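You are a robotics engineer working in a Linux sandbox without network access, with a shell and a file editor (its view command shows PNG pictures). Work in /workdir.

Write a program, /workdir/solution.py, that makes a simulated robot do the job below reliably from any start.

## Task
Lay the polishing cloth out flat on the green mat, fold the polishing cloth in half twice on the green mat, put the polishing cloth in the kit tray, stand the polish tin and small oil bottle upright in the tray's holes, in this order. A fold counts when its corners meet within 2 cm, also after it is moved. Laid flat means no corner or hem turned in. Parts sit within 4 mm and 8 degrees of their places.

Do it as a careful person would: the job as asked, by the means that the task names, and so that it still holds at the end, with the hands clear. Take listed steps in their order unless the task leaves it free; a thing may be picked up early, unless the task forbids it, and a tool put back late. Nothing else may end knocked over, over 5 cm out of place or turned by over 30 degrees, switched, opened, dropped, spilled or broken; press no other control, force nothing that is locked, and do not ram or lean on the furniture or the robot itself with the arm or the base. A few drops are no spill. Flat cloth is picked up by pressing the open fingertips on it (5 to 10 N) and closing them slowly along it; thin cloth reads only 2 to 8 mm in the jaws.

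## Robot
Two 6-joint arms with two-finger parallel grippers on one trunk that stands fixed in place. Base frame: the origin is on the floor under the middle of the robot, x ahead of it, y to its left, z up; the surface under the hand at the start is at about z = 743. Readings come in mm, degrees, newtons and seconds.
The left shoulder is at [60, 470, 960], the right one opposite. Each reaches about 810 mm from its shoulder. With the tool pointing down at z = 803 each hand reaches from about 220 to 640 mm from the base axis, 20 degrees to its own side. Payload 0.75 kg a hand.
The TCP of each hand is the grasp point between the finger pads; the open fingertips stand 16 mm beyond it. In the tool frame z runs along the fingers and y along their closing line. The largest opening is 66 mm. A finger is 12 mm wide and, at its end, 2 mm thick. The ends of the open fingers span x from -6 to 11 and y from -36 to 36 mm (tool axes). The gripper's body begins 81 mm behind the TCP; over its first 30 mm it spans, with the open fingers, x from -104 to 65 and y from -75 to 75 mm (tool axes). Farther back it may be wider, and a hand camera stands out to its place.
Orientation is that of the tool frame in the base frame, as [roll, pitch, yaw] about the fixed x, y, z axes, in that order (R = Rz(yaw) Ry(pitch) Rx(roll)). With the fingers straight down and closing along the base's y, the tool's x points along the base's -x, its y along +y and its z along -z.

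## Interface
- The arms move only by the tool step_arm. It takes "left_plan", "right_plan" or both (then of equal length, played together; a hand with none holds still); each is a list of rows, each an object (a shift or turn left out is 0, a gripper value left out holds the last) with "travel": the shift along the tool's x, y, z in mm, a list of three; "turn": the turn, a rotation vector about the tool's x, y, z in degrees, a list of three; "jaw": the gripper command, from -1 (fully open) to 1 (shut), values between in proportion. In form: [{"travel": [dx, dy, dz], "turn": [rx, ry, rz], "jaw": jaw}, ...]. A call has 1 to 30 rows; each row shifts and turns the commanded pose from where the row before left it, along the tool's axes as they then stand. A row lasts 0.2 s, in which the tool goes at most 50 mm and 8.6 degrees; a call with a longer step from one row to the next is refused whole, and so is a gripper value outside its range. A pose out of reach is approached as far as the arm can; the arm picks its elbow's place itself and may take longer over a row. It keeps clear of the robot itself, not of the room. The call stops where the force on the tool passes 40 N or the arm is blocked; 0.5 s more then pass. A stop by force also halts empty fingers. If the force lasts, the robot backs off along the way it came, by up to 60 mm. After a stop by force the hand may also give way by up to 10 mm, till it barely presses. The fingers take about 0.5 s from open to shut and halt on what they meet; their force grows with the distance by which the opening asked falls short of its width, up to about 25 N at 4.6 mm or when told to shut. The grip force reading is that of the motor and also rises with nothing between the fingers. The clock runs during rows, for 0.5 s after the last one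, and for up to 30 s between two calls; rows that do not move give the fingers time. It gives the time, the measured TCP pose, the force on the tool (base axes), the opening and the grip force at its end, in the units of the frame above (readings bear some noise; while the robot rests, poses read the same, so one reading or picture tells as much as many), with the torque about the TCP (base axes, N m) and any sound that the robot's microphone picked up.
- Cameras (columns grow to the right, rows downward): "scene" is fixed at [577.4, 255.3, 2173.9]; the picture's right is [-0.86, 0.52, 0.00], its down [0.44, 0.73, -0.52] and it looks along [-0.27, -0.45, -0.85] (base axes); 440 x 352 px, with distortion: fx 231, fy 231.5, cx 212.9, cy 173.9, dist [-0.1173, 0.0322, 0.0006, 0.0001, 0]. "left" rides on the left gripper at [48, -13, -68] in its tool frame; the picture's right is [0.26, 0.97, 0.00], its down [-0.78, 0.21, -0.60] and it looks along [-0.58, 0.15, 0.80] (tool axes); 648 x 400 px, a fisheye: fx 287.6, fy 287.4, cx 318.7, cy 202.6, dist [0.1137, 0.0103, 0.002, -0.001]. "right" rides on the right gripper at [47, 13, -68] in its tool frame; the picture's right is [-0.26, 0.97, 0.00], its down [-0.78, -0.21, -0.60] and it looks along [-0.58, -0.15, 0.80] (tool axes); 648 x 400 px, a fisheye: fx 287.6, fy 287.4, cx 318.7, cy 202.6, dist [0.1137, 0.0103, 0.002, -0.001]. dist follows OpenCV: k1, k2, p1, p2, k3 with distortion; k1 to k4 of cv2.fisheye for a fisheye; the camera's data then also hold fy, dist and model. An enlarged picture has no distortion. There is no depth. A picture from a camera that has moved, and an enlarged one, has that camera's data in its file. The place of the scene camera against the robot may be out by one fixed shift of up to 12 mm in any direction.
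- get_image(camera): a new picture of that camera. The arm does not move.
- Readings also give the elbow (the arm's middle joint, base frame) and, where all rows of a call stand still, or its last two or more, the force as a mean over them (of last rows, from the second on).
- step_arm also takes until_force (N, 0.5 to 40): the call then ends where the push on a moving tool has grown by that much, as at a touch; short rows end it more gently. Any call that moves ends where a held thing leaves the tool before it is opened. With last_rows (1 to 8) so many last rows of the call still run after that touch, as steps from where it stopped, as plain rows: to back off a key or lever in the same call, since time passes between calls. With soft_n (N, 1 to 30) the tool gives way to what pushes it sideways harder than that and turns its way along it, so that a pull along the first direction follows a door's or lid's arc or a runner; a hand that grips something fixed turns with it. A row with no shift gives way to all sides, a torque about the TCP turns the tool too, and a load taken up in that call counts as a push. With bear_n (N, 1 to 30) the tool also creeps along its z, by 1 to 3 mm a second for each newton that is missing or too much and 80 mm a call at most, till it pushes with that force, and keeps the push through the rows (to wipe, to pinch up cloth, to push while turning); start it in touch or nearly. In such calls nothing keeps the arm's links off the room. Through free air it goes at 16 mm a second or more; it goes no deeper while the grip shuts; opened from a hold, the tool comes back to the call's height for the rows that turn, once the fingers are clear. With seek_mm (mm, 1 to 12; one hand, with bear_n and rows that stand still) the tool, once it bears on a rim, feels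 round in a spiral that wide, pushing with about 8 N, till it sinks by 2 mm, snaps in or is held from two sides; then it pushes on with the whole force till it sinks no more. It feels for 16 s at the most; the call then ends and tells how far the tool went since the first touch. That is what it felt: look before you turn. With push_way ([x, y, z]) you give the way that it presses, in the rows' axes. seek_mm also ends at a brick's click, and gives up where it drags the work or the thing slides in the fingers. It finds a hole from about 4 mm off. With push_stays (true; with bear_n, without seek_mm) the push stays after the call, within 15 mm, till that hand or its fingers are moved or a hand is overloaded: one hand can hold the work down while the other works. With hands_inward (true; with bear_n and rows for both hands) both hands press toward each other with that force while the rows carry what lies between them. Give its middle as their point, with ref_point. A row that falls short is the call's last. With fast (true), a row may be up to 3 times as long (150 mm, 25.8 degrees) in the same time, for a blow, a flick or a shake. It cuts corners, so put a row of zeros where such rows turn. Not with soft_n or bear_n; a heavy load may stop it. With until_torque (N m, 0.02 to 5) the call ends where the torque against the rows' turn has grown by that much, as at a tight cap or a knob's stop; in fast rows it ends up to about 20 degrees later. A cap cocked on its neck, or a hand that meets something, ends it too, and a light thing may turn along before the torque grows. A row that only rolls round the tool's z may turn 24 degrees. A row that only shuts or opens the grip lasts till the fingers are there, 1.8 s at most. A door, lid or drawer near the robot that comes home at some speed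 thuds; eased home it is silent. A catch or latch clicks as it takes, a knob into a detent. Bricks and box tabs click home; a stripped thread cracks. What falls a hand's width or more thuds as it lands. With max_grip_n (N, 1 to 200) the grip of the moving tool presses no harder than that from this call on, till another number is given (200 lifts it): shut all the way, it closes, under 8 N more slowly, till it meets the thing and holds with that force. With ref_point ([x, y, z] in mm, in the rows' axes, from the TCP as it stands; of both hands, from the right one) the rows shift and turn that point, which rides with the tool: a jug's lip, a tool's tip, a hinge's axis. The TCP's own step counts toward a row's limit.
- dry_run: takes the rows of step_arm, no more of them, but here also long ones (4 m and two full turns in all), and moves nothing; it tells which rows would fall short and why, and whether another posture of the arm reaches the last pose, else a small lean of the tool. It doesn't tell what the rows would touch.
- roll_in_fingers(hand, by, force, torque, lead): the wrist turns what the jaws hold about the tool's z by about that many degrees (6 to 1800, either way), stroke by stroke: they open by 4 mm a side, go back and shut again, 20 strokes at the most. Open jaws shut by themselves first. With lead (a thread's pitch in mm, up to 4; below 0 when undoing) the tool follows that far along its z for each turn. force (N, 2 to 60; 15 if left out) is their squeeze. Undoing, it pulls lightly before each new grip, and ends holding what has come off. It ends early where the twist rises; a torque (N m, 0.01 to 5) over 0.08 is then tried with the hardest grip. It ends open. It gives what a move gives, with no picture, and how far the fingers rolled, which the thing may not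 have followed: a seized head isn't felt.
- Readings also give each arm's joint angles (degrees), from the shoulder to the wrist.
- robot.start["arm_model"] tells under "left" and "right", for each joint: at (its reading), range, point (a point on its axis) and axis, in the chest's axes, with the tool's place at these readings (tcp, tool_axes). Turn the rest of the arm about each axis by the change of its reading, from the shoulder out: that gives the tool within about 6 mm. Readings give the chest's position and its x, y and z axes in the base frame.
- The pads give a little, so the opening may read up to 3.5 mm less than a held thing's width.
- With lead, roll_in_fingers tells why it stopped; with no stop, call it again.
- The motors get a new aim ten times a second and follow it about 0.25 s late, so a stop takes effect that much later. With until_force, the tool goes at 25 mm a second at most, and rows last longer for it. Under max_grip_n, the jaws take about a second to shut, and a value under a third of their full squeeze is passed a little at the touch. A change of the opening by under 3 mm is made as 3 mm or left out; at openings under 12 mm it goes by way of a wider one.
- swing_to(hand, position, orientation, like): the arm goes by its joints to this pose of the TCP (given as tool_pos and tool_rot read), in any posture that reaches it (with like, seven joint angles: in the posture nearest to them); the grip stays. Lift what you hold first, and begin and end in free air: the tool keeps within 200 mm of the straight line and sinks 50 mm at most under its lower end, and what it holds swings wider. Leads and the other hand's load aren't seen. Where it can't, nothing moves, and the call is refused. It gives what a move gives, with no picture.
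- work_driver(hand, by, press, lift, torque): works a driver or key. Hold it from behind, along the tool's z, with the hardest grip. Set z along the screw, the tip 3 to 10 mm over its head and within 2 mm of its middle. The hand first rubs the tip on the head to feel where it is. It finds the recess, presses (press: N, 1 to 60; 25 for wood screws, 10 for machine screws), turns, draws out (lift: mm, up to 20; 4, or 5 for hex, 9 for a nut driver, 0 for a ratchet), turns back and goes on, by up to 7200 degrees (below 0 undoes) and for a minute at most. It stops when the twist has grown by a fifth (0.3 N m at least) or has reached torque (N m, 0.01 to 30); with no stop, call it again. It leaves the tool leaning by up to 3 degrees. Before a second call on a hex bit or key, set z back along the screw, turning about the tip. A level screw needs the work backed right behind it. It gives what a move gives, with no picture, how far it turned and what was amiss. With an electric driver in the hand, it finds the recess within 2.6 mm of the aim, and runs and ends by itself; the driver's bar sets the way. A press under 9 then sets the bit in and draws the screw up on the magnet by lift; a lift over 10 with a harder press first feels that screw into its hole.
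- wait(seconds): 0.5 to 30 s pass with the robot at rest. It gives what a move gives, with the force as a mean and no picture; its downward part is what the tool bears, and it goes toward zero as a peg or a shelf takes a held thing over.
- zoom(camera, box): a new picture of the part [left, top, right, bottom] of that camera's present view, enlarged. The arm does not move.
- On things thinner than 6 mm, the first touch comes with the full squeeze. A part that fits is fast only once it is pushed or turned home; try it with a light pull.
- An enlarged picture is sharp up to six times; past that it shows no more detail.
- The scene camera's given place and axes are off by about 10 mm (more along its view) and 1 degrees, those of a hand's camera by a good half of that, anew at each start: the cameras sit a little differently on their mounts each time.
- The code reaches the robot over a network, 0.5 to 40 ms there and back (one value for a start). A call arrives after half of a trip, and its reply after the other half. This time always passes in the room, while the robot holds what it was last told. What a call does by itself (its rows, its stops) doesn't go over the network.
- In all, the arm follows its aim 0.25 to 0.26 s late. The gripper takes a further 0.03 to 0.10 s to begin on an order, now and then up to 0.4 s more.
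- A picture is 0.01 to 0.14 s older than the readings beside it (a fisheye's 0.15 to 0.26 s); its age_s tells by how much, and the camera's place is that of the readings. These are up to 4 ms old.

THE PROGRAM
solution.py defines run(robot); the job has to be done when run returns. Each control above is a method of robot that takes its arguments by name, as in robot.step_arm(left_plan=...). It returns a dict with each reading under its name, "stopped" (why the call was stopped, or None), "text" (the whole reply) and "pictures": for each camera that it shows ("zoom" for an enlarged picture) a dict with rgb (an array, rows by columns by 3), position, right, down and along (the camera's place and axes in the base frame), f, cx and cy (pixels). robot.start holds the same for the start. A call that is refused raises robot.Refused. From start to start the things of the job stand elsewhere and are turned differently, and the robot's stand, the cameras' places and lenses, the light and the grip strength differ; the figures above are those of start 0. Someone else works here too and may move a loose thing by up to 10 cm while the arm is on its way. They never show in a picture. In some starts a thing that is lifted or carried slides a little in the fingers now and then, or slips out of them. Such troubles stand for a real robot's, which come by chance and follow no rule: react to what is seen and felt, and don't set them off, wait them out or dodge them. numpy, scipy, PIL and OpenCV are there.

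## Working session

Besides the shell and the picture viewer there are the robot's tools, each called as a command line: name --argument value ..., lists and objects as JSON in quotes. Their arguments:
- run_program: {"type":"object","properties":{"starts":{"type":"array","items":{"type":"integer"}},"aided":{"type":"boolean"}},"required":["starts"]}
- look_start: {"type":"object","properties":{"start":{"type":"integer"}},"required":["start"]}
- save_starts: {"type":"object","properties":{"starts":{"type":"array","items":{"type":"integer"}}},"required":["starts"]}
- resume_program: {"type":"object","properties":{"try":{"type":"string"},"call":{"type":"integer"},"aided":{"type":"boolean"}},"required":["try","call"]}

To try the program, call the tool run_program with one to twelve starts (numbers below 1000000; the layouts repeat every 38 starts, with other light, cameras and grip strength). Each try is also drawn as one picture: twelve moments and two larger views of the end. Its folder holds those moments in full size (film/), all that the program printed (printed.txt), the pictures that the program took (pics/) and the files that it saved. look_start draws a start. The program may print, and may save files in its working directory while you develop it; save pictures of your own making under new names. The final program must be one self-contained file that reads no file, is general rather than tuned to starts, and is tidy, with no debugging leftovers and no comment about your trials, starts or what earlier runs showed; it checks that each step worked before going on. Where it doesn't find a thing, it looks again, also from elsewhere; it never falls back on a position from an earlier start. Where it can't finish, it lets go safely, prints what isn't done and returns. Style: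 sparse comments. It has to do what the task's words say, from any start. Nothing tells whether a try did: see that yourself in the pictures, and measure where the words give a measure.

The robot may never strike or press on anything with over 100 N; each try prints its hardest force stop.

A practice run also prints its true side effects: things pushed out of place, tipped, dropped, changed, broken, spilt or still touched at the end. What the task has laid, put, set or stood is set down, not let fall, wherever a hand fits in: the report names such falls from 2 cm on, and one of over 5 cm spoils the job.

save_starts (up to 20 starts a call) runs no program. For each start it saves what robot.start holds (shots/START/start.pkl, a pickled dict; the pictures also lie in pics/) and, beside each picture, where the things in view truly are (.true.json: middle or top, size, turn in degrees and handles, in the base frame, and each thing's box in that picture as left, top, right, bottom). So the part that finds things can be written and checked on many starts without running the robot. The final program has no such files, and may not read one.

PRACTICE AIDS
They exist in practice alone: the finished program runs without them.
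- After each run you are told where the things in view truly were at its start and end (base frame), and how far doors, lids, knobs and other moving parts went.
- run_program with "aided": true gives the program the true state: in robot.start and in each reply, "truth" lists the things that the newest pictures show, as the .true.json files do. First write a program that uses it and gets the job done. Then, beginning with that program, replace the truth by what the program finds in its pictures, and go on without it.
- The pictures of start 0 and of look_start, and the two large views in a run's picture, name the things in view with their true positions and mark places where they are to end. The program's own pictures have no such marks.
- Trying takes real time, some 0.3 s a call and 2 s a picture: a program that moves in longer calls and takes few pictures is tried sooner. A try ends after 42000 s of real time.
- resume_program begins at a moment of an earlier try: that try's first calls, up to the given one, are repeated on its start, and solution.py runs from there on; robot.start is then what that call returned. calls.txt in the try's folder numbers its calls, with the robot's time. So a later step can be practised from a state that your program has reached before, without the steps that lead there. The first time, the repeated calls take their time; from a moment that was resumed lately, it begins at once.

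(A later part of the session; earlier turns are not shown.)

```bash
cd /workdir && cat src/d_rig.py src/e_clothsight.py
```

```text
# ---------------------------------------------------------------- moving and looking

class Rig:
    """Both arms and their cameras."""

    FRICTION = np.array([0.25, 0.5, 0.45, 0.3, 0.3, 0.35])
    PLATE_EDGE = np.array([182.0, 0.0, 835.0])

    def __init__(self, robot):
        self.robot = robot
        self.arms = {hand: Arm(hand, robot.start) for hand in HANDS}
        self.lenses = {hand: Lens(robot.start["pictures"][hand]) for hand in HANDS}
        self.calibration = Calibration(self.arms)
        self.casts = {}
        self.things = {}
        self.at_rest = True

    def send(self, joints, gaps=None, **options):
        """Plays rows of joint commands; returns why the robot stopped, if it did."""
        count = max(len(rows) for rows in joints.values())
        for first in range(0, count, 30):
            plans, sent = {}, {}
            for hand, rows in joints.items():
                arm = self.arms[hand]
                index = np.arange(first, min(first + 30, count))
                sent[hand] = np.vstack([arm.command, np.asarray(rows)[np.minimum(index, len(rows) - 1)]])
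                tools = arm.chain(sent[hand]) @ frame(-TIP * UP)
                plan = [{"travel": step[:3, 3].tolist(), "turn": vec_rot(step[:3, :3]).tolist()}
                        for step in np.linalg.inv(tools[:-1]) @ tools[1:]]
                if gaps and hand in gaps:
                    openings = np.atleast_1d(gaps[hand])
                    for row, i in zip(plan, index):
                        row["jaw"] = float(1 - 2 * openings[min(i, len(openings) - 1)] / FULL_GAP)
                plans[hand + "_plan"] = plan
            reply = self.robot.step_arm(**plans, **options)
            self.at_rest = False
            for hand, arm in self.arms.items():
                arm.read(reply)
                if hand in sent:
                    arm.command = sent[hand][-1]
                    if reply["stopped"]:
                        arm.command, arm.goal, arm.lead = arm.joints.copy(), arm.joints.copy(), np.zeros(6)
            if reply["stopped"]:
                return reply["stopped"]
        return None

    def follow(self, joints, gaps=None, **options):
        """Follows joint paths, leading each joint by its friction."""
        commands = {}
        for hand, path in joints.items():
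            arm = self.arms[hand]
            commands[hand] = []
            for q in path:
                share = np.minimum(np.abs(q - arm.goal) / 0.4, 1)
                arm.lead = arm.lead + share * (np.sign(q - arm.goal) * self.FRICTION - arm.lead)
                arm.goal = q
                commands[hand].append(q + arm.lead)
        return self.send(commands, gaps, **options)

    def room(self, hand, joints):
        """Clearance of an arm from the bench, the robot's own plate and the things about."""
        arm = self.arms[hand]
        balls = arm.balls(joints)
        plate = apply(arm.base, self.PLATE_EDGE)
        gaps = [balls[..., 2:, 2] - arm.RADII[2:], norm(np.maximum((balls - plate)[..., ::2], 0)) - arm.RADII]
        for centre, half, top in self.things.values():
            outside = np.concatenate([np.abs(balls[..., :2] - centre) - half, balls[..., 2:] - top], -1)
            gaps.append(norm(np.maximum(outside, 0)) - arm.RADII)
        return np.concatenate(gaps, -1).min(-1)

    def apart(self, joints):
        """Clearance between the arms; one that is not named stands still."""
        left, right = (arm.balls(joints.get(hand, arm.goal)) for hand, arm in self.arms.items())
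        gaps = norm(left[..., :, None, :] - right[..., None, :, :]) - Arm.RADII - Arm.RADII[:, None]
        return gaps.min((-1, -2))

    def feasible(self, poses, slack=0.0):
        """Which of the hands' poses are within reach and clear of everything."""
        joints = {hand: self.arms[hand].solve(T) for hand, T in poses.items()}
        ok = self.apart(joints) > 10 - 5 * slack
        for hand, T in poses.items():
            ok = ok & (self.arms[hand].margin(T) > -slack) & (self.room(hand, joints[hand]) > 6 - 3 * slack)
        return ok

    def move(self, ways, speed=150.0, gaps=None, rest=0, ease=False, **options):
        """Moves the hands together along straight lines through their lists of poses."""
        ways = {hand: [self.arms[hand].target, *np.reshape(way, (-1, 4, 4))] for hand, way in ways.items()}
        legs = np.max([[max(norm(B[:3, 3] - A[:3, 3]) / (0.2 * speed),
                            norm(vec_rot(A[:3, :3].T @ B[:3, :3])) / 6, 1e-3)
                        for A, B in zip(way, way[1:])] for way in ways.values()], 0)
        times = np.r_[0, np.cumsum(legs)]
        count = int(np.ceil(times[-1])) + 3 * ease
        pace = np.minimum(np.minimum(np.arange(count), np.arange(count)[::-1]) + 1, 4 if ease else 1)
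        ticks = np.r_[np.cumsum(pace) / pace.sum(), np.ones(rest)] * times[-1]
        marks = np.interp(ticks, times, np.arange(len(times))) - 1e-9
        poses = {hand: np.array([between(way[int(m)], way[int(m) + 1], m % 1) for m in marks])
                 for hand, way in ways.items()}
        if not self.feasible({hand: T[min(2, count - 1):] for hand, T in poses.items()}, slack=3).all():
            raise Failure("a move was out of reach or in the way of something")
        return self.follow({hand: self.arms[hand].solve(T) for hand, T in poses.items()}, gaps, **options)

    def route(self, stages):
        """Joint paths through these stages, or None if they come too near something."""
        here = {hand: arm.goal for hand, arm in self.arms.items()}
        legs = []
        for stage in stages:
            count = 1
            for hand, end in stage.items():
                tools = self.arms[hand].chain(np.linspace(here[hand], end, 21))
                steps = np.linalg.inv(tools[:-1]) @ tools[1:]
                count = max(count, norm(steps[:, :3, 3]).max() / 1.9, norm(vec_rot(steps[:, :3, :3])).max() / 0.31)
            ticks = np.cumsum(np.r_[0, np.ones(int(count + 0.4)), 0.5, 0.15])[:, None]
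            legs.append({hand: q + (stage.get(hand, q) - q) * ticks / ticks[-1] for hand, q in here.items()})
            here.update(stage)
            checks = [(self.apart(legs[-1]), 25)]
            for hand in stage:
                checks.append((self.room(hand, legs[-1][hand]), 25))
                checks.append((self.arms[hand].place(legs[-1][hand])[:, 2, 3], 100))
            if any(gaps.min() < min(wanted, gaps[0] - 3, gaps[-1] - 3) for gaps, wanted in checks):
                return None
        moving = {hand for stage in stages for hand in stage}
        return {hand: np.vstack([leg[hand][1:] for leg in legs]) for hand in moving}

    def swing(self, poses, gaps=None):
        """Moves the hands through free air by their joints, by a detour if need be."""
        ends = {hand: self.arms[hand].solve(pose) for hand, pose in poses.items()}
        homes = {hand: self.arms[hand].solve(self.arms[hand].home) for hand in poses}
        singly = [{hand: end} for hand, end in ends.items()]
        plans = [[ends], singly, singly[::-1]]
        for share in (0.15, 0.3, 0.6, 1.0):
            plans.append([{hand: share * homes[hand] + (1 - share) * (self.arms[hand].goal + end) / 2
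                           for hand, end in ends.items()}, ends])
        for order in itertools.permutations(poses):
            backs = [{hand: np.r_[self.arms[hand].goal[0], homes[hand][1:5], self.arms[hand].goal[5]]} for hand in order]
            fronts = {hand: np.r_[end[0], homes[hand][1:5], end[5]] for hand, end in ends.items()}
            plans.append([*backs, fronts, *singly])
        for stages in plans:
            joints = self.route(stages)
            if joints:
                stopped = self.follow(joints, gaps)
                if stopped:
                    raise Failure("an arm was stopped on its way")
                self.trim(joints, 0.5)
                return
        raise Failure("no clear way for the arms")

    def withdraw(self, hands=HANDS):
        """Raises the hands and takes them to their places of rest."""
        low = {hand: self.arms[hand] for hand in hands if self.arms[hand].target[2, 3] < 60}
        if low:
            self.move({hand: shifted(arm.target, UP * (70 - arm.target[2, 3])) for hand, arm in low.items()})
        self.swing({hand: self.arms[hand].home for hand in hands})

    def trim(self, hands, share=1.0):
        """After a move in free air, puts what the hands fell short by down to their commands."""
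        for hand in hands:
            arm = self.arms[hand]
            arm.command = arm.command + share * (arm.joints - arm.goal)

    def pause(self, seconds=0.5):
        reply = self.robot.wait(seconds=seconds)
        self.at_rest = True
        for arm in self.arms.values():
            arm.read(reply)

    def look(self, hand, learn=True):
        """A picture from a hand; where the mat is in it, the calibration learns from it."""
        arm = self.arms[hand]
        if not self.at_rest:
            self.pause()
        picture = self.robot.get_image(camera=hand)["pictures"][hand]
        view = View(picture, arm.pose @ arm.eye, self.casts.get(hand))
        known = len(self.calibration.shots[hand])
        found = learn and fit_grid(view, *((15, 5) if known < 4 else (4, 1)))
        if not found:
            return view
        pose, covariance = found
        self.casts[hand] = view.cast
        shifts = fit_cells(view, pose, 300 if known < 1 else 60)
        strays = norm(shifts + pose[:2, 3] - view.pose[:2, 3])
        if len(shifts) == 1 and known < 4 or len(shifts) and known >= 3 and strays.min() < 7:
            view.pose = shifted(pose, at(shifts[np.argmin(strays)], 0))
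            self.calibration.add(hand, view.pose, covariance)
            self.calibration.fit()
        return view

    def zoom(self, hand, view, points):
        """An enlarged picture of the part of a view, just taken, that holds these points."""
        pixels = view.project(points)
        low, high = np.maximum(pixels.min(0), 0), np.minimum(pixels.max(0), view.lens.size)
        if (high - low).min() < 10:
            return view
        picture = self.robot.zoom(camera=hand, box=[int(x) for x in (*low, *high)])["pictures"]["zoom"]
        return View(picture, view.pose, view.cast)

    def viewpoint(self, hand, point, distance, yaw, slant, row=85):
        """Hand pose that shows the point in this picture row, looking along yaw at this slant."""
        arm, lens = self.arms[hand], self.lenses[hand]
        ray = arm.eye[:3, :3] @ lens.rays([lens.centre[0], row])
        right = unit(arm.eye[:3, 0] - ray * (ray @ arm.eye[:3, 0]))
        sight = hand_pose(point, yaw, slant)[..., :3, :3]
        R = sight @ np.array([np.cross(right, ray), right, ray])
        return frame(point - distance * sight[..., 2] - R @ arm.eye[:3, 3], R)

    def calibrate(self):
        """Looks at the mat from a spread of postures."""
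        # x and y of the point looked at, distance, turn from the arm's direction, slant
        stations = [(0, 60, 450, 0, 22), (-40, 120, 380, 50, 15), (40, 130, 380, -45, 20),
                    (-120, 170, 260, 85, 15), (60, 180, 260, 0, 35), (-130, 170, 240, -70, 15),
                    (-140, 170, 230, 0, -12), (-60, 100, 420, 20, 10), (0, 150, 330, -20, 30),
                    (-100, 150, 300, 40, 25), (-80, 140, 300, -50, 5)]
        for x, y, distance, turn, slant in stations:
            poses = {}
            for hand, arm in self.arms.items():
                point = np.array([x, SIDE[hand] * y, 0.0])
                options = self.viewpoint(hand, point, distance, arm.outward(point) + SIDE[hand] * turn,
                                         slant + np.arange(0, 30, 5))
                options = options[(arm.margin(options) > 0) & (self.room(hand, arm.solve(options)) > 15)]
                if len(options) and len(self.calibration.shots[hand]) < 7:
                    poses[hand] = options[0]
            if len(poses) == 2 and not self.feasible(poses):
                hand = min(HANDS, key=lambda h: -len(self.calibration.shots[h]))
                poses[hand] = self.arms[hand].home
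            if poses and self.feasible(poses):
                self.swing(poses, dict.fromkeys(poses, FULL_GAP))
                for hand in poses:
                    self.look(hand)
        if min(len(shots) for shots in self.calibration.shots.values()) < 4:
            raise Failure("the green mat was not found")
# ---------------------------------------------------------------- seeing the cloth

class ClothMap:
    """A view laid onto the mat's plane at 1 mm a pixel, with the cloth and its hem marked."""

    HALF = 360
    LEVEL = 2.0

    def __init__(self, view, centre=(0, 0)):
        self.view = view
        self.origin = np.round(centre[:2]) - self.HALF
        places = np.moveaxis(np.mgrid[:2 * self.HALF, :2 * self.HALF], 0, -1) + self.origin
        pixels = view.project(np.dstack([places, np.full(places.shape[:2], self.LEVEL)])).astype(np.float32)
        layers = np.dstack([view.over_red, view.over_blue, view.light]).astype(np.float32)
        self.over_red, self.over_blue, self.light = cv2.split(cv2.remap(layers, pixels, None, cv2.INTER_LINEAR))
        warm = (self.over_blue - self.over_red > 0.72) & (self.over_red < 0.1) & (self.light > 2.9)
        yellow = warm & (self.over_blue > 0.85) & (self.over_red > -0.35)
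        labels, count = ndimage.label(warm)
        votes = np.bincount(labels[yellow], minlength=count + 1)
        self.cloth = (votes > max(150, 0.02 * votes.max()))[labels]
        self.bare = ~self.cloth & (self.light > 2.9) & ((self.over_red > 0.3) | (self.light > 4.3))
        self.area = self.cloth.sum()
        redness = -self.over_red / np.maximum(self.over_blue - self.over_red, 0.5)
        self.redness = redness - (np.median(redness[self.cloth]) if self.area else 0)
        self.hem = np.clip((self.redness - 0.05) / 0.12, 0, 1) * grow(self.cloth, 1)

    def sample(self, layer, points):
        index = np.moveaxis(np.asarray(points) - self.origin, -1, 0)
        return ndimage.map_coordinates(np.asarray(layer, np.float32), index, order=1)

    def points(self):
        return np.argwhere(self.cloth) + self.origin

    def outline(self):
        """The outline at 1 mm steps, anticlockwise, with its inward normals."""
        contours, _ = cv2.findContours(self.cloth.astype(np.uint8), cv2.RETR_EXTERNAL, cv2.CHAIN_APPROX_NONE)
        ring = max(contours, key=cv2.contourArea)[:, 0, ::-1].astype(np.float32)
        ring = ring if cv2.contourArea(ring, True) > 0 else ring[::-1]
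        ring = ndimage.gaussian_filter1d(ring, 1.2, axis=0, mode="wrap")
        run = np.r_[0, np.cumsum(norm(np.diff(ring, axis=0)))]
        ring = np.stack([np.interp(np.arange(run[-1]), run, c) for c in ring.T], 1) + self.origin
        return ring, perp(unit(np.roll(ring, -4, 0) - np.roll(ring, 4, 0)))

    def holds(self):
        """Places on the outline to pinch: its tips, and spots along the hem."""
        ring, inward = self.outline()
        depths = np.arange(1, 5)[:, None, None]
        hem = self.sample(self.hem, ring + depths * inward).max(0)
        bare = self.sample(self.bare, ring - (2 * depths + 2) * inward).max(0)
        ahead, behind = (np.roll(ring, 18 * s, 0) - np.roll(ring, 4 * s, 0) for s in (-1, 1))
        angle = (bearing(behind) - bearing(ahead)) % 360
        sharp = (bearing(np.roll(ring, 9, 0) - ring) - bearing(np.roll(ring, -9, 0) - ring)) % 360
        tips = (sharp == ndimage.minimum_filter1d(sharp, 21, mode="wrap")) & (sharp < 140)
        spots = (np.arange(len(ring)) % 8 == 0) & (np.abs(angle - 175) < 35)
        flaws = np.maximum(self.hem, np.clip(np.hypot(*np.gradient(blur(self.light, 1.0))) / 0.06 - 0.5, 0, 1))
        flaws = np.where(self.cloth, flaws, 1)
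        found = []
        for i in np.flatnonzero(tips | spots):
            sides = [np.arange(i + 3 * s, i + 24 * s, s) % len(ring) for s in (-1, 1)]
            if min(bare[side].mean() for side in sides) < 0.5:
                continue
            middle = bearing(ahead[i]) + angle[i] / 2
            fan = heading(middle + np.linspace(-0.4, 0.4, 7) * angle[i]) * np.arange(0, 24, 3)[:, None, None]
            inner = ring[i] + heading(middle) * (12 if tips[i] else 9) + fan
            hemmed = np.prod([hem[side].mean() for side in sides]) ** 0.5
            square = np.exp(-((angle[i] - 88) / 40) ** 2 - (max(sharp[i] - angle[i] - 12, 0) / 25) ** 2)
            plain = np.exp(-3 * self.sample(flaws, inner).mean())
            if tips[i]:
                plain *= np.exp(-1.5 * self.sample(flaws, inner + 0.8 * fan).mean())
            found.append(Hold(at(ring[i], self.LEVEL), heading(middle), tips[i], hemmed, tips[i] * hemmed * square, plain))
        return found


class Hold:
    """A place to pinch, with how much it looks like hem, like a corner and like one flat layer."""

    def __init__(self, point, inward, tip=True, hem=1.0, corner=1.0, plain=1.0):
        self.point, self.inward, self.tip = point, inward, tip
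        self.hem, self.corner, self.plain = hem, corner, plain
        self.sure = False
        self.depth = 8.0 if tip else 3.0

    @property
    def grade(self):
        """How likely a pinch here takes one corner alone."""
        return self.corner * (0.35 + 0.65 * self.plain) * (1 if self.sure else 0.6) * np.exp(-(self.point[2] / 40) ** 2)


def matched_holds(first, second):
    """The holds of two maps; those that both show get their true place."""
    holds = [first.holds(), second.holds()]
    levels = np.arange(0, 46.0)[:, None]

    def ray(sheet, hold):
        eye = sheet.view.pose[:3, 3]
        return hold.point + (eye - hold.point) * (levels - hold.point[2]) / (eye[2] - hold.point[2])

    pairs = []
    for a, b in itertools.product(*[[hold for hold in side if hold.tip] for side in holds]):
        one, two = ray(first, a), ray(second, b)
        k = np.argmin(norm(one - two))
        if norm(one[k] - two[k]) < 4.5 and a.inward @ b.inward > 0.6:
            pairs.append((norm(one[k] - two[k]) + 0.1 * k, a, b, (one[k] + two[k]) / 2))
    for _, a, b, point in sorted(pairs, key=lambda pair: pair[0]):
        if not a.sure and b in holds[1]:
            holds[1].remove(b)
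            a.point, a.inward, a.sure = point, unit(a.inward + b.inward), True
            for name in ("hem", "corner", "plain"):
                low, high = sorted((getattr(a, name), getattr(b, name)))
                setattr(a, name, 0.3 * low + 0.7 * high)
    for side, other in zip(holds, (second, first)):
        rim = cKDTree(other.outline()[0])
        for hold in side:
            hold.sure = hold.sure or rim.query(hold.point[:2])[0] < 3.5
    return holds[0] + holds[1]


class Patch:
    """The cloth as a four-sided patch, from maps that share their origin."""

    def __init__(self, sheets):
        whole = copy.copy(sheets[0])
        whole.cloth = np.any([sheet.cloth for sheet in sheets], 0)
        whole.cloth &= ~np.any([shrink(sheet.bare, 1) for sheet in sheets], 0)
        whole.hem = np.max([sheet.hem for sheet in sheets], 0)
        ring, inward = whole.outline()
        box = cv2.boxPoints(cv2.minAreaRect(ring.astype(np.float32)))
        index = np.sort([np.argmax(ring @ (corner - box.mean(0))) for corner in box])
        self.whole = whole
        self.corners = ring[index]
        self.centre = self.corners.mean(0)
        self.sides = norm(np.roll(self.corners, -1, 0) - self.corners)
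        self.area = whole.cloth.sum()
        hem = whole.sample(whole.hem, ring + np.arange(0, 6)[:, None, None] * inward).max(0)
        self.hemless = (ndimage.uniform_filter1d(hem, 5, mode="wrap") < 0.4).sum()
        self.inner_hem = (shrink(whole.cloth, 11) & (whole.hem > 0.7)).sum()
        ahead, behind = (ring[(index + 25 * s) % len(ring)] - self.corners for s in (1, -1))
        self.angles = (bearing(behind) - bearing(ahead)) % 360

    @property
    def flat(self):
        return (self.sides.min() > 0.945 * CLOTH and self.area > 0.96 * CLOTH ** 2 and self.hemless < 25
                and self.inner_hem < 15)
```

```bash
cd /workdir && cat src/f_cloth.py
```

```text
# ---------------------------------------------------------------- handling the cloth

DIAGONAL = CLOTH * 2 ** 0.5
PINCH_GAP = 28.0


def ring_of(centre, radius, z=0.0):
    return np.c_[centre[:2] + radius * heading(np.arange(0, 360, 30)), np.full(12, z)]


class ClothWork:
    """Looks at the cloth, pinches it and carries it."""

    def __init__(self, rig):
        self.rig = rig
        self.arms = rig.arms
        self.front = (self.arms["left"].root + self.arms["right"].root) / 2 + [370, 0]
        self.twists = {}
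        self.missed = []

    def lookout(self, hand, centre, radius, turn=0.0, distance=470.0, others=None):
        """A pose from which the hand sees this patch of the mat past the other arm."""
        rig, arm, other = self.rig, self.arms[hand], self.arms[OTHER[hand]]
        yaws, slants = np.meshgrid(turn + np.arange(-30, 31, 10), np.arange(24, 64, 4))
        poses = rig.viewpoint(hand, at(centre, 0), distance, arm.outward(centre) + yaws.ravel(), slants.ravel(), 115)
        joints = other.solve(others[other.hand]) if others else other.goal
        eyes = (poses @ arm.eye)[:, None, None, :3, 3]
        sights = unit(ring_of(centre, 0.7 * radius)[:, None] - eyes)
        hidden = (norm(np.cross(other.balls(joints) - eyes, sights)) < other.RADII).any(-1).mean(-1)
        room = rig.apart({hand: arm.solve(poses), other.hand: joints})
        cost = slants.ravel() + 0.5 * np.abs(yaws.ravel() - turn) + 60 * hidden + np.maximum(60 - room, 0)
        ok = rig.feasible({hand: poses, **(others or {})})
        return poses[ok][np.argmin(cost[ok])] if ok.any() else None

    def map_from(self, hand, centre, radius):
        view = self.rig.look(hand)
        sheet = ClothMap(view, centre)
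        if sheet.area < 1500:
            return None
        points = sheet.points()
        hull = cv2.convexHull(points[norm(points - centre) < radius + 130].astype(np.float32))
        if hull is None:
            return sheet
        return ClothMap(self.rig.zoom(hand, view, np.vstack([ring_of(p, 30) for p in hull[:, 0]])), centre)

    def survey(self, hands=HANDS, centre=np.zeros(2), radius=230):
        """Maps of the cloth from two sides, by both hands or twice by one."""
        sheets = []
        if len(hands) == 2:
            poses = {"left": self.arms["left"].home}
            for hand in ("right", "left", "right"):
                pose = self.lookout(hand, centre, radius, 0, 240 + radius, {OTHER[hand]: poses[OTHER[hand]]})
                poses[hand] = self.arms[hand].home if pose is None else pose
            self.rig.swing(poses, dict.fromkeys(hands, FULL_GAP))
            sheets = [self.map_from(hand, centre, radius) for hand in hands]
        for turn in (-50, 50) if len(hands) == 1 else ():
            pose = self.lookout(hands[0], centre, radius, turn, 240 + radius)
            if pose is not None:
                self.rig.swing({hands[0]: pose}, {hands[0]: FULL_GAP})
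                sheets.append(self.map_from(hands[0], centre, radius))
        return [sheet for sheet in sheets if sheet and sheet.area > 1500]

    def pinch_options(self, hand, hold, alone=True):
        """Poses that pinch a hold, the best first, and their costs."""
        arm = self.arms[hand]
        turns, tilts = (a.ravel() for a in np.meshgrid(np.arange(-75, 76, 15), np.arange(0, 43, 6)))
        yaws = arm.outward(hold.point) + turns
        sideways = np.abs(heading(yaws) @ hold.inward)
        depth = hold.depth + 5 * sideways
        points = np.c_[hold.point[:2] + depth[:, None] * hold.inward, 7 * np.sin(np.radians(tilts))]
        poses = hand_pose(points, yaws, tilts)
        away = {OTHER[hand]: self.arms[OTHER[hand]].home} if alone else {}
        ok = np.all([self.rig.feasible({hand: shifted(poses, z * UP), **away}) for z in (-4, 65)], 0)
        cost = (tilts / 60) ** 2 + (turns / 200) ** 2
        order = np.flatnonzero(ok)[np.argsort(cost[ok])]
        return poses[order], cost[order]

    def pair_options(self, holds):
        """Pairs of poses that pinch the two ends of an edge, the best first, with their costs."""
        along = unit(holds["left"].point - holds["right"].point)
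        poses, costs = zip(*(self.pinch_options(hand, holds[hand]) for hand in HANDS))
        if not all(map(len, poses)):
            return []
        costs = [cost + 0.6 * (T[:, :3, 1] @ along) ** 2 for T, cost in zip(poses, costs)]
        joints = [self.arms[hand].solve(T) for hand, T in zip(HANDS, poses)]
        total = costs[0][:, None] + costs[1]
        pairs = np.argwhere(self.rig.apart({"left": joints[0][:, None], "right": joints[1]}) > 12)
        pairs = sorted(pairs, key=lambda pair: total[tuple(pair)])
        return [(total[i, j], {"left": poses[0][i], "right": poses[1][j]}) for i, j in pairs]

    def pinch(self, poses):
        """Presses the fingertips on the cloth and closes them; tells whether all hold some."""
        rig = self.rig

        def above(height):
            return {hand: shifted(T, height * UP) for hand, T in poses.items()}

        rig.swing(above(65), dict.fromkeys(poses, PINCH_GAP))
        rig.move(above(14), 70)
        rig.trim(poses)
        rig.move(above(-4), 24)
        closing = np.r_[np.linspace(PINCH_GAP, 0, 6)[1:], 0]
        if rig.move(above(-6), 1.7, dict.fromkeys(poses, closing)):
            rig.move(above(-5), 10, dict.fromkeys(poses, 0))
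        rig.move(above(20), 60, dict.fromkeys(poses, 0))
        return self.holding(poses)

    def take(self, hands, holds, worth):
        """Pinches the best of the holds with one of the hands; returns the hand and the hold."""
        choices = []
        for hold in sorted((hold for hold in holds if worth(hold) > 0), key=worth)[-14:]:
            tried = sum(norm(hold.point - point) < 25 for point in self.missed)
            for hand in hands:
                poses, costs = self.pinch_options(hand, hold, len(hands) == 2)
                if len(poses):
                    choices.append((worth(hold) - 0.3 * costs[0] - 0.5 * tried, hand, poses[0], hold))
        if not choices:
            return None, None
        _, hand, pose, hold = max(choices, key=lambda choice: choice[0])
        if len(hands) == 2:
            self.rig.withdraw([OTHER[hand]])
        if not self.pinch({hand: pose}):
            self.missed.append(hold.point)
            self.release([hand])
            return None, None
        self.twists[hand] = self.arms[hand].yaw(pose) - bearing(hold.inward)
        return hand, hold

    def holding(self, hands):
        return all(self.arms[hand].gap > 0.4 for hand in hands)

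    def carry(self, points, turns=None, speed=150.0):
        """Takes the fingertips through their points; tells whether they still hold the cloth."""
        ways = {hand: self.arms[hand].carrying(self.arms[hand].target, way, turns[hand] if turns else 0)
                for hand, way in points.items()}
        return not self.rig.move(ways, speed, ease=True) and self.holding(points)

    def release(self, hands):
        poses = {hand: self.arms[hand].target for hand in hands}
        self.rig.move({hand: shifted(T, UP) for hand, T in poses.items()}, 1.7, dict.fromkeys(hands, [14, 24, 34]))
        self.rig.move({hand: shifted(T, 50 * UP) for hand, T in poses.items()}, 90, ease=True)

    def trail(self, hand, twist):
        """Hangs the cloth from one hand and draws it out on the mat; returns where its wide end lies."""
        arm, side = self.arms[hand], SIDE[hand]
        x = np.clip(self.front[0], -90, 20)
        y = side * max(side * arm.root[1] - np.sqrt(750 ** 2 - (x - arm.root[0]) ** 2), -180 - 20 * side)
        start, last = np.array([x, y, DIAGONAL + 10]), 200.0 if side > 0 else -270.0
        end = np.array([x, last, max(80.0, (DIAGONAL + 35 - abs(last - y)) / 0.75)])
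        here = arm.target[:3, 3]
        turn = arm.outward((start + end) / 2) + twist - arm.yaw(arm.target)
        wide = np.array([x, y + side * 130])
        rise = at(0.6 * here[:2] + 0.4 * wide, max(here[2], 260))
        if self.carry({hand: [rise, at((rise + start) / 2, start[2]), start]}, {hand: [turn / 2, turn, turn]}, 190):
            self.carry({hand: [start + [0, side * 60, -45], end]}, speed=130)
        return wide

    def drape(self, span, start, end, yaws):
        """Hangs the cloth taut between both hands above start and draws it down onto the mat to end."""
        left, right = (self.arms[hand].target[:3, 3] for hand in HANDS)
        share = np.linspace(0, 1, 13)[1:]
        early = np.minimum(1.5 * share, 1)
        middles = (left + right) / 2 + (start - (left + right) / 2) * np.c_[share ** 2, share, early]
        first = bearing(left - right)
        halves = unit(np.c_[heading(first + wrap(90 - first) * early), unit(left - right)[2] * (1 - early)]) / 2
        halves *= np.interp(share, [0, 0.5, 1], [norm(left - right), min(norm(left - right), span - 50), span])[:, None]
        turns = {hand: (yaws[hand] - arm.yaw(arm.target)) * early for hand, arm in self.arms.items()}
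        if not self.carry({hand: middles + SIDE[hand] * halves for hand in HANDS}, turns):
            return False
        self.rig.pause()
        taut = norm((self.arms["left"].pose - self.arms["right"].pose)[:3, 3])
        halves = np.minimum(taut + np.array([[30], [16], [12]]), span) * [0, 0.5, 0]
        way = np.array([start - [60, 0, 45], end + [45, 0, 30], end])
        return self.carry({hand: way + SIDE[hand] * halves for hand in HANDS}, speed=110)

    def lay_out(self):
        """Lays the cloth flat from its two held corners, toward the robot."""
        free = MAT_HALF - CLOTH / 2 - 22
        place = np.clip(self.front, -free, [free[0], 20])
        start, end = at(place + [CLOTH / 2 + 45, 0], CLOTH + 10), at(place - [CLOTH / 2 - 18, 0], 8)
        yaws = {}
        for hand, arm in self.arms.items():
            out = arm.outward(place + [0, SIDE[hand] * CLOTH / 2])
            yaws[hand] = out + np.clip(wrap(self.twists[hand] - SIDE[hand] * 90 - out), -125, 125)
        return self.drape(CLOTH + 8, start, end, yaws)

    def take_neighbour(self, holder, place, hem_will_do):
        """The free hand pinches a corner next to the held one, or else a spot on a far hem."""
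        hand, held = OTHER[holder], self.arms[holder].pose[:3, 3]
        sheets = self.survey([hand], place, 170)
        if len(sheets) < 2:
            return None

        def worth(hold):
            distance = norm(hold.point - held) / CLOTH
            if np.any(np.abs(hold.point[:2]) > MAT_HALF - 15):
                return 0
            if hold.tip:
                return (0.65 < distance < 1.02 and hold.grade > 0.45) * (0.6 + hold.grade)
            usable = hem_will_do and hold.sure and hold.hem > 0.7 and 1.0 < distance < 1.23
            return usable * (hold.plain - 3 * abs(distance - 1.1) - 0.3)

        return self.take([hand], matched_holds(*sheets), worth)[1]

    def find_neighbour(self, holder):
        """With one corner held, works the next one free and pinches it."""
        hand = OTHER[holder]
        for twist in (0, 70, -70, 110, -30):
            self.rig.withdraw([hand])
            place = self.trail(holder, SIDE[holder] * twist)
            if not self.holding([holder]):
                return False
            hold = self.take_neighbour(holder, place, True)
            if hold and not hold.tip:
                span = min(norm((self.arms["left"].pose - self.arms["right"].pose)[:3, 3]) + 60, 430)
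                place = np.clip(self.front + [20, 0], [-10, -35], [55, 195 - span / 2])
                near = max(-160.0, self.front[0] - 170)
                end = np.array([near, place[1], max(50.0, 260 - (place[0] - near))])
                if self.drape(span, at(place + [50, 0], 300), end, {h: -SIDE[h] * 45 for h in HANDS}):
                    self.release([hand])
                    hold = self.take_neighbour(holder, place, False)
            if hold and hold.tip:
                return self.holding(HANDS)
            if not self.holding([holder]):
                return False
        return False

    def take_edge(self, holds):
        """Pinches two free corners that share an edge, if there are such; tells whether it tried."""
        choices = []
        for pair in itertools.permutations([hold for hold in holds if hold.grade > 0.4], 2):
            line = (pair[0].point - pair[1].point)[:2]
            facing = min(-pair[0].inward @ unit(line), pair[1].inward @ unit(line))
            if 0.8 < norm(line) / CLOTH < 1.05 and facing > 0.3 and abs(pair[0].inward @ pair[1].inward) < 0.7:
                for cost, poses in self.pair_options(dict(zip(HANDS, pair)))[:1]:
                    if unit(line)[1] > -0.3:
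                        choices.append((pair[0].grade + pair[1].grade - 0.3 * cost, poses, bearing(line)))
        if not choices:
            return False
        _, poses, line = max(choices, key=lambda choice: choice[0])
        self.twists = {hand: self.arms[hand].yaw(T) - line - 90 - 90 * SIDE[hand] for hand, T in poses.items()}
        self.pinch(poses)
        return True

    def spread(self):
        """Works the cloth till it lies flat on the mat."""
        for _ in range(10):
            sheets = self.survey()
            patch = Patch(sheets)
            if patch.flat:
                return patch
            holds = matched_holds(*sheets)
            if self.take_edge(holds):
                ready = self.holding(HANDS)
            else:
                hand, _ = self.take(HANDS, holds, lambda hold: hold.grade)
                ready = hand and self.find_neighbour(hand)
            if ready:
                self.lay_out()
            self.release([hand for hand in HANDS if self.arms[hand].gap < 20] or HANDS)
        raise Failure("the cloth could not be laid flat")

    def fold_ways(self, hand, corner, goal, edge, far_edge):
        """Ways for one hand to pinch a corner and bring it over onto another: costs, pinches, paths."""
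        arm, ahead = self.arms[hand], unit(goal - corner)
        hold = Hold(at(corner, 0), unit(ahead + edge))
        share = np.linspace(0, 1, 13)[1:]
        found, yaws = [], []
        for T, cost in zip(*self.pinch_options(hand, hold)):
            jaw = T[:2, 1] * np.sign(T[:2, 1] @ ahead)
            yaws.append(round(bearing(jaw)))
            if yaws.count(yaws[-1]) not in (1, 4):
                continue
            held = T[:2, 3] + PINCH_GAP / 2 * jaw * np.clip(2 * jaw @ hold.inward, -1, 1) - corner
            travel = goal - (held @ ahead) * ahead + (held @ edge) * far_edge - T[:2, 3]
            heights = 0.36 * norm(travel) * np.sin(np.pi * share) + 20 - 8 * share
            points = np.c_[T[:2, 3] + share[:, None] * travel, heights]
            mirror = 2 * wrap(bearing(ahead) - bearing(jaw))
            easy = wrap(arm.outward(points[-1]) - arm.yaw(T))
            for turn, least in itertools.product({np.clip(mirror, easy - k, easy + k) for k in (15, 50)}, (0, 30)):
                way = arm.carrying(shifted(T, 20 * UP), points, turn * share, least)
                if self.rig.feasible({hand: way, OTHER[hand]: self.arms[OTHER[hand]].home}).all():
                    lean = np.degrees(np.arccos(-way[-1, 2, 2].clip(-1, 1)))
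                    extra = (lean / 80) ** 2 + (mirror / 200) ** 2 + ((turn - mirror) / 150) ** 2
                    found.append((cost + extra, T, way))
        return found

    def fold_plans(self, corners):
        """For each way to fold a patch across its length: the cost, the pinches, the paths, the new corners."""
        for i, order in itertools.product(range(4), (HANDS, HANDS[::-1])):
            a, b, c, d = np.roll(corners, i, 0)
            moves = dict(zip(order, [(a, d, unit(b - a), unit(c - d)), (b, c, unit(a - b), unit(d - c))]))
            reach = max(norm(np.array(moves[hand][:2]) - self.arms[hand].root).max() for hand in HANDS)
            if norm(b - a) > 1.3 * norm(d - a) or reach > 790 or unit(moves["left"][0] - moves["right"][0])[1] < -0.5:
                continue
            options = [self.fold_ways(hand, *moves[hand]) for hand in HANDS]
            if not all(options):
                continue
            left, right = (np.array([self.arms[hand].solve(np.array([T, *way[1::2]])) for _, T, way in found])
                           for hand, found in zip(HANDS, options))
            room = np.array([self.rig.apart({"left": joints, "right": right}).min(-1) for joints in left])
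            costs = np.add.outer(*([option[0] for option in found] for found in options)) + 9 * (room < 14)
            best = np.unravel_index(np.argmin(costs), costs.shape)
            if costs[best] < 9:
                picks = {hand: found[k] for hand, found, k in zip(HANDS, options, best)}
                yield (costs[best], {hand: pick[1] for hand, pick in picks.items()},
                       {hand: pick[2] for hand, pick in picks.items()}, np.array([(a + d) / 2, (b + c) / 2, c, d]))

    def fold_plan(self, corners, folds):
        """The best next fold of so many that remain, or None."""
        plans = []
        for cost, *plan in self.fold_plans(corners):
            rest = self.fold_plan(plan[-1], folds - 1) if folds > 1 else [0]
            if rest:
                plans.append((cost + rest[0], *plan))
        return min(plans, key=lambda plan: plan[0], default=None)

    def fold(self, patch, folds):
        plan = self.fold_plan(patch.corners, folds)
        if not plan:
            raise Failure("the cloth lies out of reach for folding")
        _, poses, ways, corners = plan
        if self.pinch(poses):
            self.rig.move({hand: way[:-4] for hand, way in ways.items()}, 110, ease=True)
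            self.rig.move({hand: way[-4:] for hand, way in ways.items()}, 50)
        self.release(HANDS)
        return Patch(self.survey(HANDS, corners.mean(0), norm(corners[0] - corners[2]) / 2))
```

```bash
cd /workdir && cat dev/hook.py dev/off.py dev/e6.py build.sh exp.sh dev/ed.py dev/m.py dev/t18.py
```

```text
# ======== development hooks (never part of the final program)
import pickle, time, os, sys, traceback
np.set_printoptions(precision=1,suppress=True,linewidth=200)
class Spy:
    def __init__(s,robot):
        s.r=robot; s.start=robot.start; s.Refused=robot.Refused; s.last=dict(robot.start); s.n=0; s.f=open('log.txt','w'); s.t0=time.time(); s.rig=None; s.mat=None
        os.makedirs('v',exist_ok=True); s.note_truth(robot.start)
    def note_truth(s,r):
        for t in r.get('truth',[]):
            if t['name']=='green mat': s.mat=np.array(t['top'])
    def __getattr__(s,name):
        def f(**k):
            r=getattr(s.r,name)(**k); s.n+=1; s.last.update(r); s.note_truth(r)
            if name in('get_image','zoom'): s.pic=list(r['pictures'].values())[0]
            if r.get('stopped'): s.log('STOP',r['stopped'][:200])
            return r
        return f
    def log(s,*a): print('[%d t%.0f r%.0f]'%(s.n,s.last.get('clock',0),time.time()-s.t0),*a,file=s.f,flush=True)
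    def truth(s,name='polishing cloth',key='own_corners'):
        for t in s.last.get('truth',[]):
            if t['name']==name and key in t:
                v=np.array(t[key]); return v-s.mat if v.ndim and v.shape[-1]==3 and key!='size' else v
SPY=None
def log(*a): SPY.log(*a)
def _dump(kind,hand,view):
    p={k:v for k,v in SPY.pic.items() if k!='rgb'}
    cv2.imwrite('v/%04d_%s.png'%(SPY.n,hand),view.rgb[...,::-1])
    pickle.dump(dict(p=p,pose=view.pose,cast=view.cast,hand=hand,kind=kind,truth=SPY.last.get('truth'),mat=SPY.mat,arms={h:(a.pose,a.gap,a.eye) for h,a in SPY.rig.arms.items()},stack=[f.name for f in traceback.extract_stack()[-7:-2]]),open('v/%04d_%s.pkl'%(SPY.n,hand),'wb'))
_look,_zoom=Rig.look,Rig.zoom
def look_(self,hand,*a,**k):
    arm=self.arms[hand]; before=arm.pose@arm.eye; n=len(self.calibration.shots[hand]); tip=np.linalg.inv(arm.eye)
    v=_look(self,hand,*a,**k); _dump('look',hand,v)
    d=((v.pose-before)@tip)[:3,3]
    if VERB or norm(d)>3 and n>6: log('look',hand,'learnt' if len(self.calibration.shots[hand])>n else 'NOT learnt',d)
    return v
def zoom_(self,hand,*a,**k):
    v=_zoom(self,hand,*a,**k); _dump('zoom',hand,v); return v
Rig.look,Rig.zoom=look_,zoom_
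VERB=False
def checkpoint(rig,tag,**extra):
    d={k:v for k,v in rig.__dict__.items() if k!='robot'}
    pickle.dump((d,SPY.n,SPY.mat,SPY.start,extra),open('ck_%d.pkl'%SPY.n,'wb')); log('CHECKPOINT',tag)
def begin(robot,ck=None):
    global SPY
    SPY=Spy(robot)
    if ck is None: rig=Rig(SPY); extra={}
    else:
        d,SPY.n,SPY.mat,SPY.start,extra=_Un(open('/workdir/runs/'+ck,'rb')).load()
        rig=Rig.__new__(Rig); rig.__dict__.update(d); rig.robot=SPY
    SPY.rig=rig; SPY.extra=extra
    return rig
class _Un(pickle.Unpickler):
    def find_class(s,m,n): return globals()[n] if n in globals() and isinstance(globals()[n],type) and not m.startswith(('numpy','scipy')) else super().find_class(m,n)
import types as _t
_m=_t.ModuleType('devmod'); sys.modules['devmod']=_m
for _k,_v in list(globals().items()):
    if isinstance(_v,type) and _v.__module__==Rig.__module__ and _v is not Rig: _v.__module__='devmod'; setattr(_m,_k,_v)
Rig.__module__='devmod'; _m.Rig=Rig
def snap(tag='',c=(0,0,60),half=(270,270,80)):
    """scene zoom for my own eyes"""
    p=SPY.start['pictures']['scene']; T=SPY.rig.arms['left'].base@camera_frame(p)
    u=Lens(p).pixels(apply(np.linalg.inv(T),np.array(c)+np.array(list(itertools.product((-1,1),repeat=3)))*half))
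    m=u.mean(0); u=m+(u-m)*.72
    r=SPY.zoom(camera='scene',box=[int(x) for x in (*np.maximum(u.min(0),0),*np.minimum(u.max(0),[440,352]))])
    os.makedirs('s',exist_ok=True); cv2.imwrite('s/%04d_%s.png'%(SPY.n,tag),r['pictures']['zoom']['rgb'][...,::-1])
    t=SPY.truth()
    log('snap',tag,None if t is None else t.astype(int).tolist(),SPY.truth(key='lies_open'),'gaps',[a.gap for a in SPY.rig.arms.values()])
def true_things(rig):
    for t in SPY.start.get('truth',[]):
        if 'foot_top_z' in t and t['name'] in('polish tin','small oil bottle'): rig.things[t['name']]=((np.array(t['centre'])-SPY.mat)[:2],np.array(t['size'][:2])/2,t['foot_top_z'][1]-743)
    rig.things['tray']=(np.array([-40,-385.]),np.array([155,116.]),27)
def guarded(f):
    def run(robot):
        try: f(robot)
        except Exception as e:
            log(traceback.format_exc()); print('EXC',repr(e)[:200])
    return run
def traced(cls,name,fmt=None):
    f=getattr(cls,name)
    def g(self,*a,**k):
        r=f(self,*a,**k); log(name,fmt(self,r,*a) if fmt else r); return r
    setattr(cls,name,g)
def hs(k): return k and '%s in%d tip%d c%.2f p%.2f s%d'%(k.point.astype(int),bearing(k.inward),k.tip,k.corner,k.plain,k.sure)
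def gaps_(): return [a.gap for a in SPY.rig.arms.values()]
traced(ClothWork,'take',lambda s,r,*a:(r[0],hs(r[1])))
traced(ClothWork,'pinch',lambda s,r,P,*a:(r,gaps_(),[(h,T[:3,3].astype(int).tolist(),int(bearing(-T[:2,0])),int(np.degrees(np.arccos(-T[2,2])))) for h,T in P.items()]))
traced(ClothWork,'drape',lambda s,r,span,*a:(r,int(span),int(norm((s.arms['left'].pose-s.arms['right'].pose)[:3,3])),gaps_()))
def ps(P): return 'flat' if P.flat else 'NOTFLAT',P.sides,P.angles,P.area**.5,P.hemless,P.inner_hem,P.centre
_send=Rig.send
def send_(self,joints,*a,**k):
    r=_send(self,joints,*a,**k)
    with open('send.pkl','ab') as f:
        for h in joints:
            m=self.arms[h]; pickle.dump(dict(n=SPY.n,h=h,cmd=m.command,q=m.joints,goal=m.goal,lead=m.lead,F=m.force,gap=m.gap,T=m.target,P=m.pose,stop=r,rows=np.array(joints[h]),by=[x.name for x in traceback.extract_stack()[-7:-1]]),f)
    return r
Rig.send=send_
_pi=Patch.__init__
def pi_(s,*a,**k): _pi(s,*a,**k); t=SPY.truth(); log('patch',*ps(s),None if t is None else t.astype(int).tolist(),SPY.truth(key='lies_open'))
Patch.__init__=pi_
_rel=ClothWork.release
def rel_(s,hands,*a,**k):
    if len(hands)==2 and SNAP: snap('rel')
    return _rel(s,hands,*a,**k)
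ClothWork.release=rel_; SNAP=True
import sys,glob,pickle,os,time
sys.path.insert(0,'/workdir'); sys.path.insert(0,'/workdir/dev')
from full import *
from mont import mont
np.set_printoptions(precision=2,suppress=True,linewidth=190)
def load(f):
    f=f[:-4]; d=pickle.load(open(f+'.pkl','rb')); p=dict(d['p']); p['rgb']=cv2.imread(f+'.png')[...,::-1].copy()
    v=View(p,d['pose'],d['cast']); v.meta=d; v.name=f.split('/')[-3].replace('start','')+'/'+f.split('/')[-1]; return v
def meta(f): return pickle.load(open(f[:-4]+'.pkl','rb'))
def files(pat,kind=None,fn=None):
    return [f for f in sorted(glob.glob('/workdir/runs/'+pat+'/v/*.pkl')) if (kind is None or meta(f)['kind']==kind) and (fn is None or fn in meta(f)['stack'])]
def truth(v,name='polishing cloth',key='own_corners'):
    for t in v.meta['truth'] or []:
        if t['name']==name and key in t:
            x=np.array(t[key]); return x-v.meta['mat'] if x.ndim and x.shape[-1]==3 else x
def line(im,v,a,b,col,n=60):
    for u in v.project(np.linspace(a,b,n)): cv2.circle(im,(int(u[0]),int(u[1])),1,col,-1)
def show(ims,cols,w,h,labels=None,name='a'): cv2.imwrite('/workdir/pics/%s.png'%name,mont(ims,cols,w,h,labels))
def sends(run):
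    f=open('/workdir/runs/%s/send.pkl'%run,'rb'); o=[]
    while 1:
        try: o.append(pickle.load(f))
        except EOFError: return o
import types,full
_m=types.ModuleType('devmod'); sys.modules['devmod']=_m; _m.__dict__.update(full.__dict__)
def rig_of(run,k=-1):
    f=sorted(glob.glob('/workdir/runs/%s/ck_*.pkl'%run),key=lambda f:int(f.split('_')[-1][:-4]))[k]
    r=Rig.__new__(Rig); r.__dict__.update(pickle.load(open(f,'rb'))[0]); return r
def yt(T): return int(bearing(-T[:2,0])),int(np.degrees(np.arccos(-T[2,2])))
import json
def ideal(s):
    st=pickle.load(open('/workdir/shots/%d/start.pkl'%s,'rb')); rig=Rig(types.SimpleNamespace(start=st)); T={}
    for f in glob.glob('/workdir/shots/%d/pics/*.true.json'%s):
        for t in json.load(open(f))['things']: T.setdefault(t['name'],{}).update(t)
    if 'green mat' not in T: return None
    mat=np.array(T['green mat']['top']); rig.mat=mat
    for a in rig.arms.values(): a.base=frame(-mat); a.goal=a.solve(a.home)
    for n in('polish tin','small oil bottle'):
        if n in T: t=T[n]; rig.things[n]=((np.array(t['centre'])-mat)[:2],np.array(t['size'][:2])/2,t['foot_top_z'][1]-743)
    rig.things['tray']=(np.array([-40,-385.]),np.array([155,116.]),27); return rig
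def mid_fold(W,P):
    rig=W.rig; O=[]
    for i in range(4):
        a,b,c,d=np.roll(P.corners,i,0)
        if norm(b-a)<norm(d-a):
            for h in HANDS: O+=[(*o,h,(a+b+3*c+3*d)/8) for o in W.fold_ways(h,(a+b)/2,(c+d)/2,np.zeros(2),np.zeros(2))]
    c,T,way,h,m=min(O,key=lambda o:o[0]); rig.withdraw([OTHER[h]]); W.pinch({h:T})
    n=len(way)
    for i,j in((0,n//2),(n//2,n-7),(n-7,n-3),(n-3,n)): rig.move({h:way[i:j]},90,ease=True); snap('m')
    W.release([h]); return Patch(W.survey(HANDS,m,120))
@guarded
def run(robot):
    rig=begin(robot); rig.calibrate(); true_things(rig); W=ClothWork(rig)
    P=W.spread(); checkpoint(rig,'flat')
    fp=W.fold_plans; W.fold_plans=lambda c:[(p[0]+.01*p[3].mean(0)[0],*p[1:]) for p in fp(c)]
    P=W.fold(P,1); snap('f1'); checkpoint(rig,'f1')
    P=mid_fold(W,P); snap('f2'); checkpoint(rig,'f2')
#!/bin/bash
# joins the parts into dev/full.py
cd /workdir
python3 - <<'P'
import glob
open('dev/full.py','w').write('\n\n'.join(open(f).read() for f in sorted(glob.glob('src/*.py'))))
P
python3 -m py_compile dev/full.py
#!/bin/bash
# exp.sh file: solution.py = parts + hooks + experiment
cd /workdir; ./build.sh && cat dev/full.py dev/hook.py $1 > solution.py && python3 -m py_compile solution.py
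def rep(f,old,new,n=1):
    f='/workdir/'+f; s=open(f).read(); assert s.count(old)>=1,('missing',old[:60]); assert n is None or s.count(old)==n,('many',old[:60]); open(f,'w').write(s.replace(old,new))
def cut(f,a,b,new):
    f='/workdir/'+f; s=open(f).read(); i=s.index(a); j=s.index(b,i+1) if b else len(s); open(f,'w').write(s[:i]+new+s[j:])
def add(f,new): open('/workdir/'+f,'a').write(new)
import sys,glob,cv2,os
sys.path.insert(0,'/workdir')
from mont import mont
# usage: m.py out cols w h files...
out,cols,w,h=sys.argv[1],int(sys.argv[2]),int(sys.argv[3]),int(sys.argv[4])
fs=sys.argv[5:]
cv2.imwrite(out,mont([cv2.imread(f) for f in fs],cols,w,h,[os.path.basename(f)[:-4] for f in fs]))
from t7 import *
import re
# t18.py run starts.. : every patch survey
ims=[];L=[]
for s in sys.argv[2:]:
    d='%s_start%s'%(sys.argv[1],s); F=files(d,'zoom')
    for l in open('/workdir/runs/'+d+'/log.txt'):
        m=re.match(r'\[(\d+) .*patch (\w+)',l)
        if m:
            V=[load(f) for f in [f for f in F if int(os.path.basename(f)[:4])<=int(m[1])][-2:]]; M=[ClothMap(v,np.zeros(2)) for v in V]; H=matched_holds(*M)
            ims.append(draw(M[0],H,260)); L.append(s+' '+m[1]+' '+m[2])
n=int(np.ceil(len(ims)**.5)); show(ims,n,min(1800//n,500),min(1800//n,500),L)
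```

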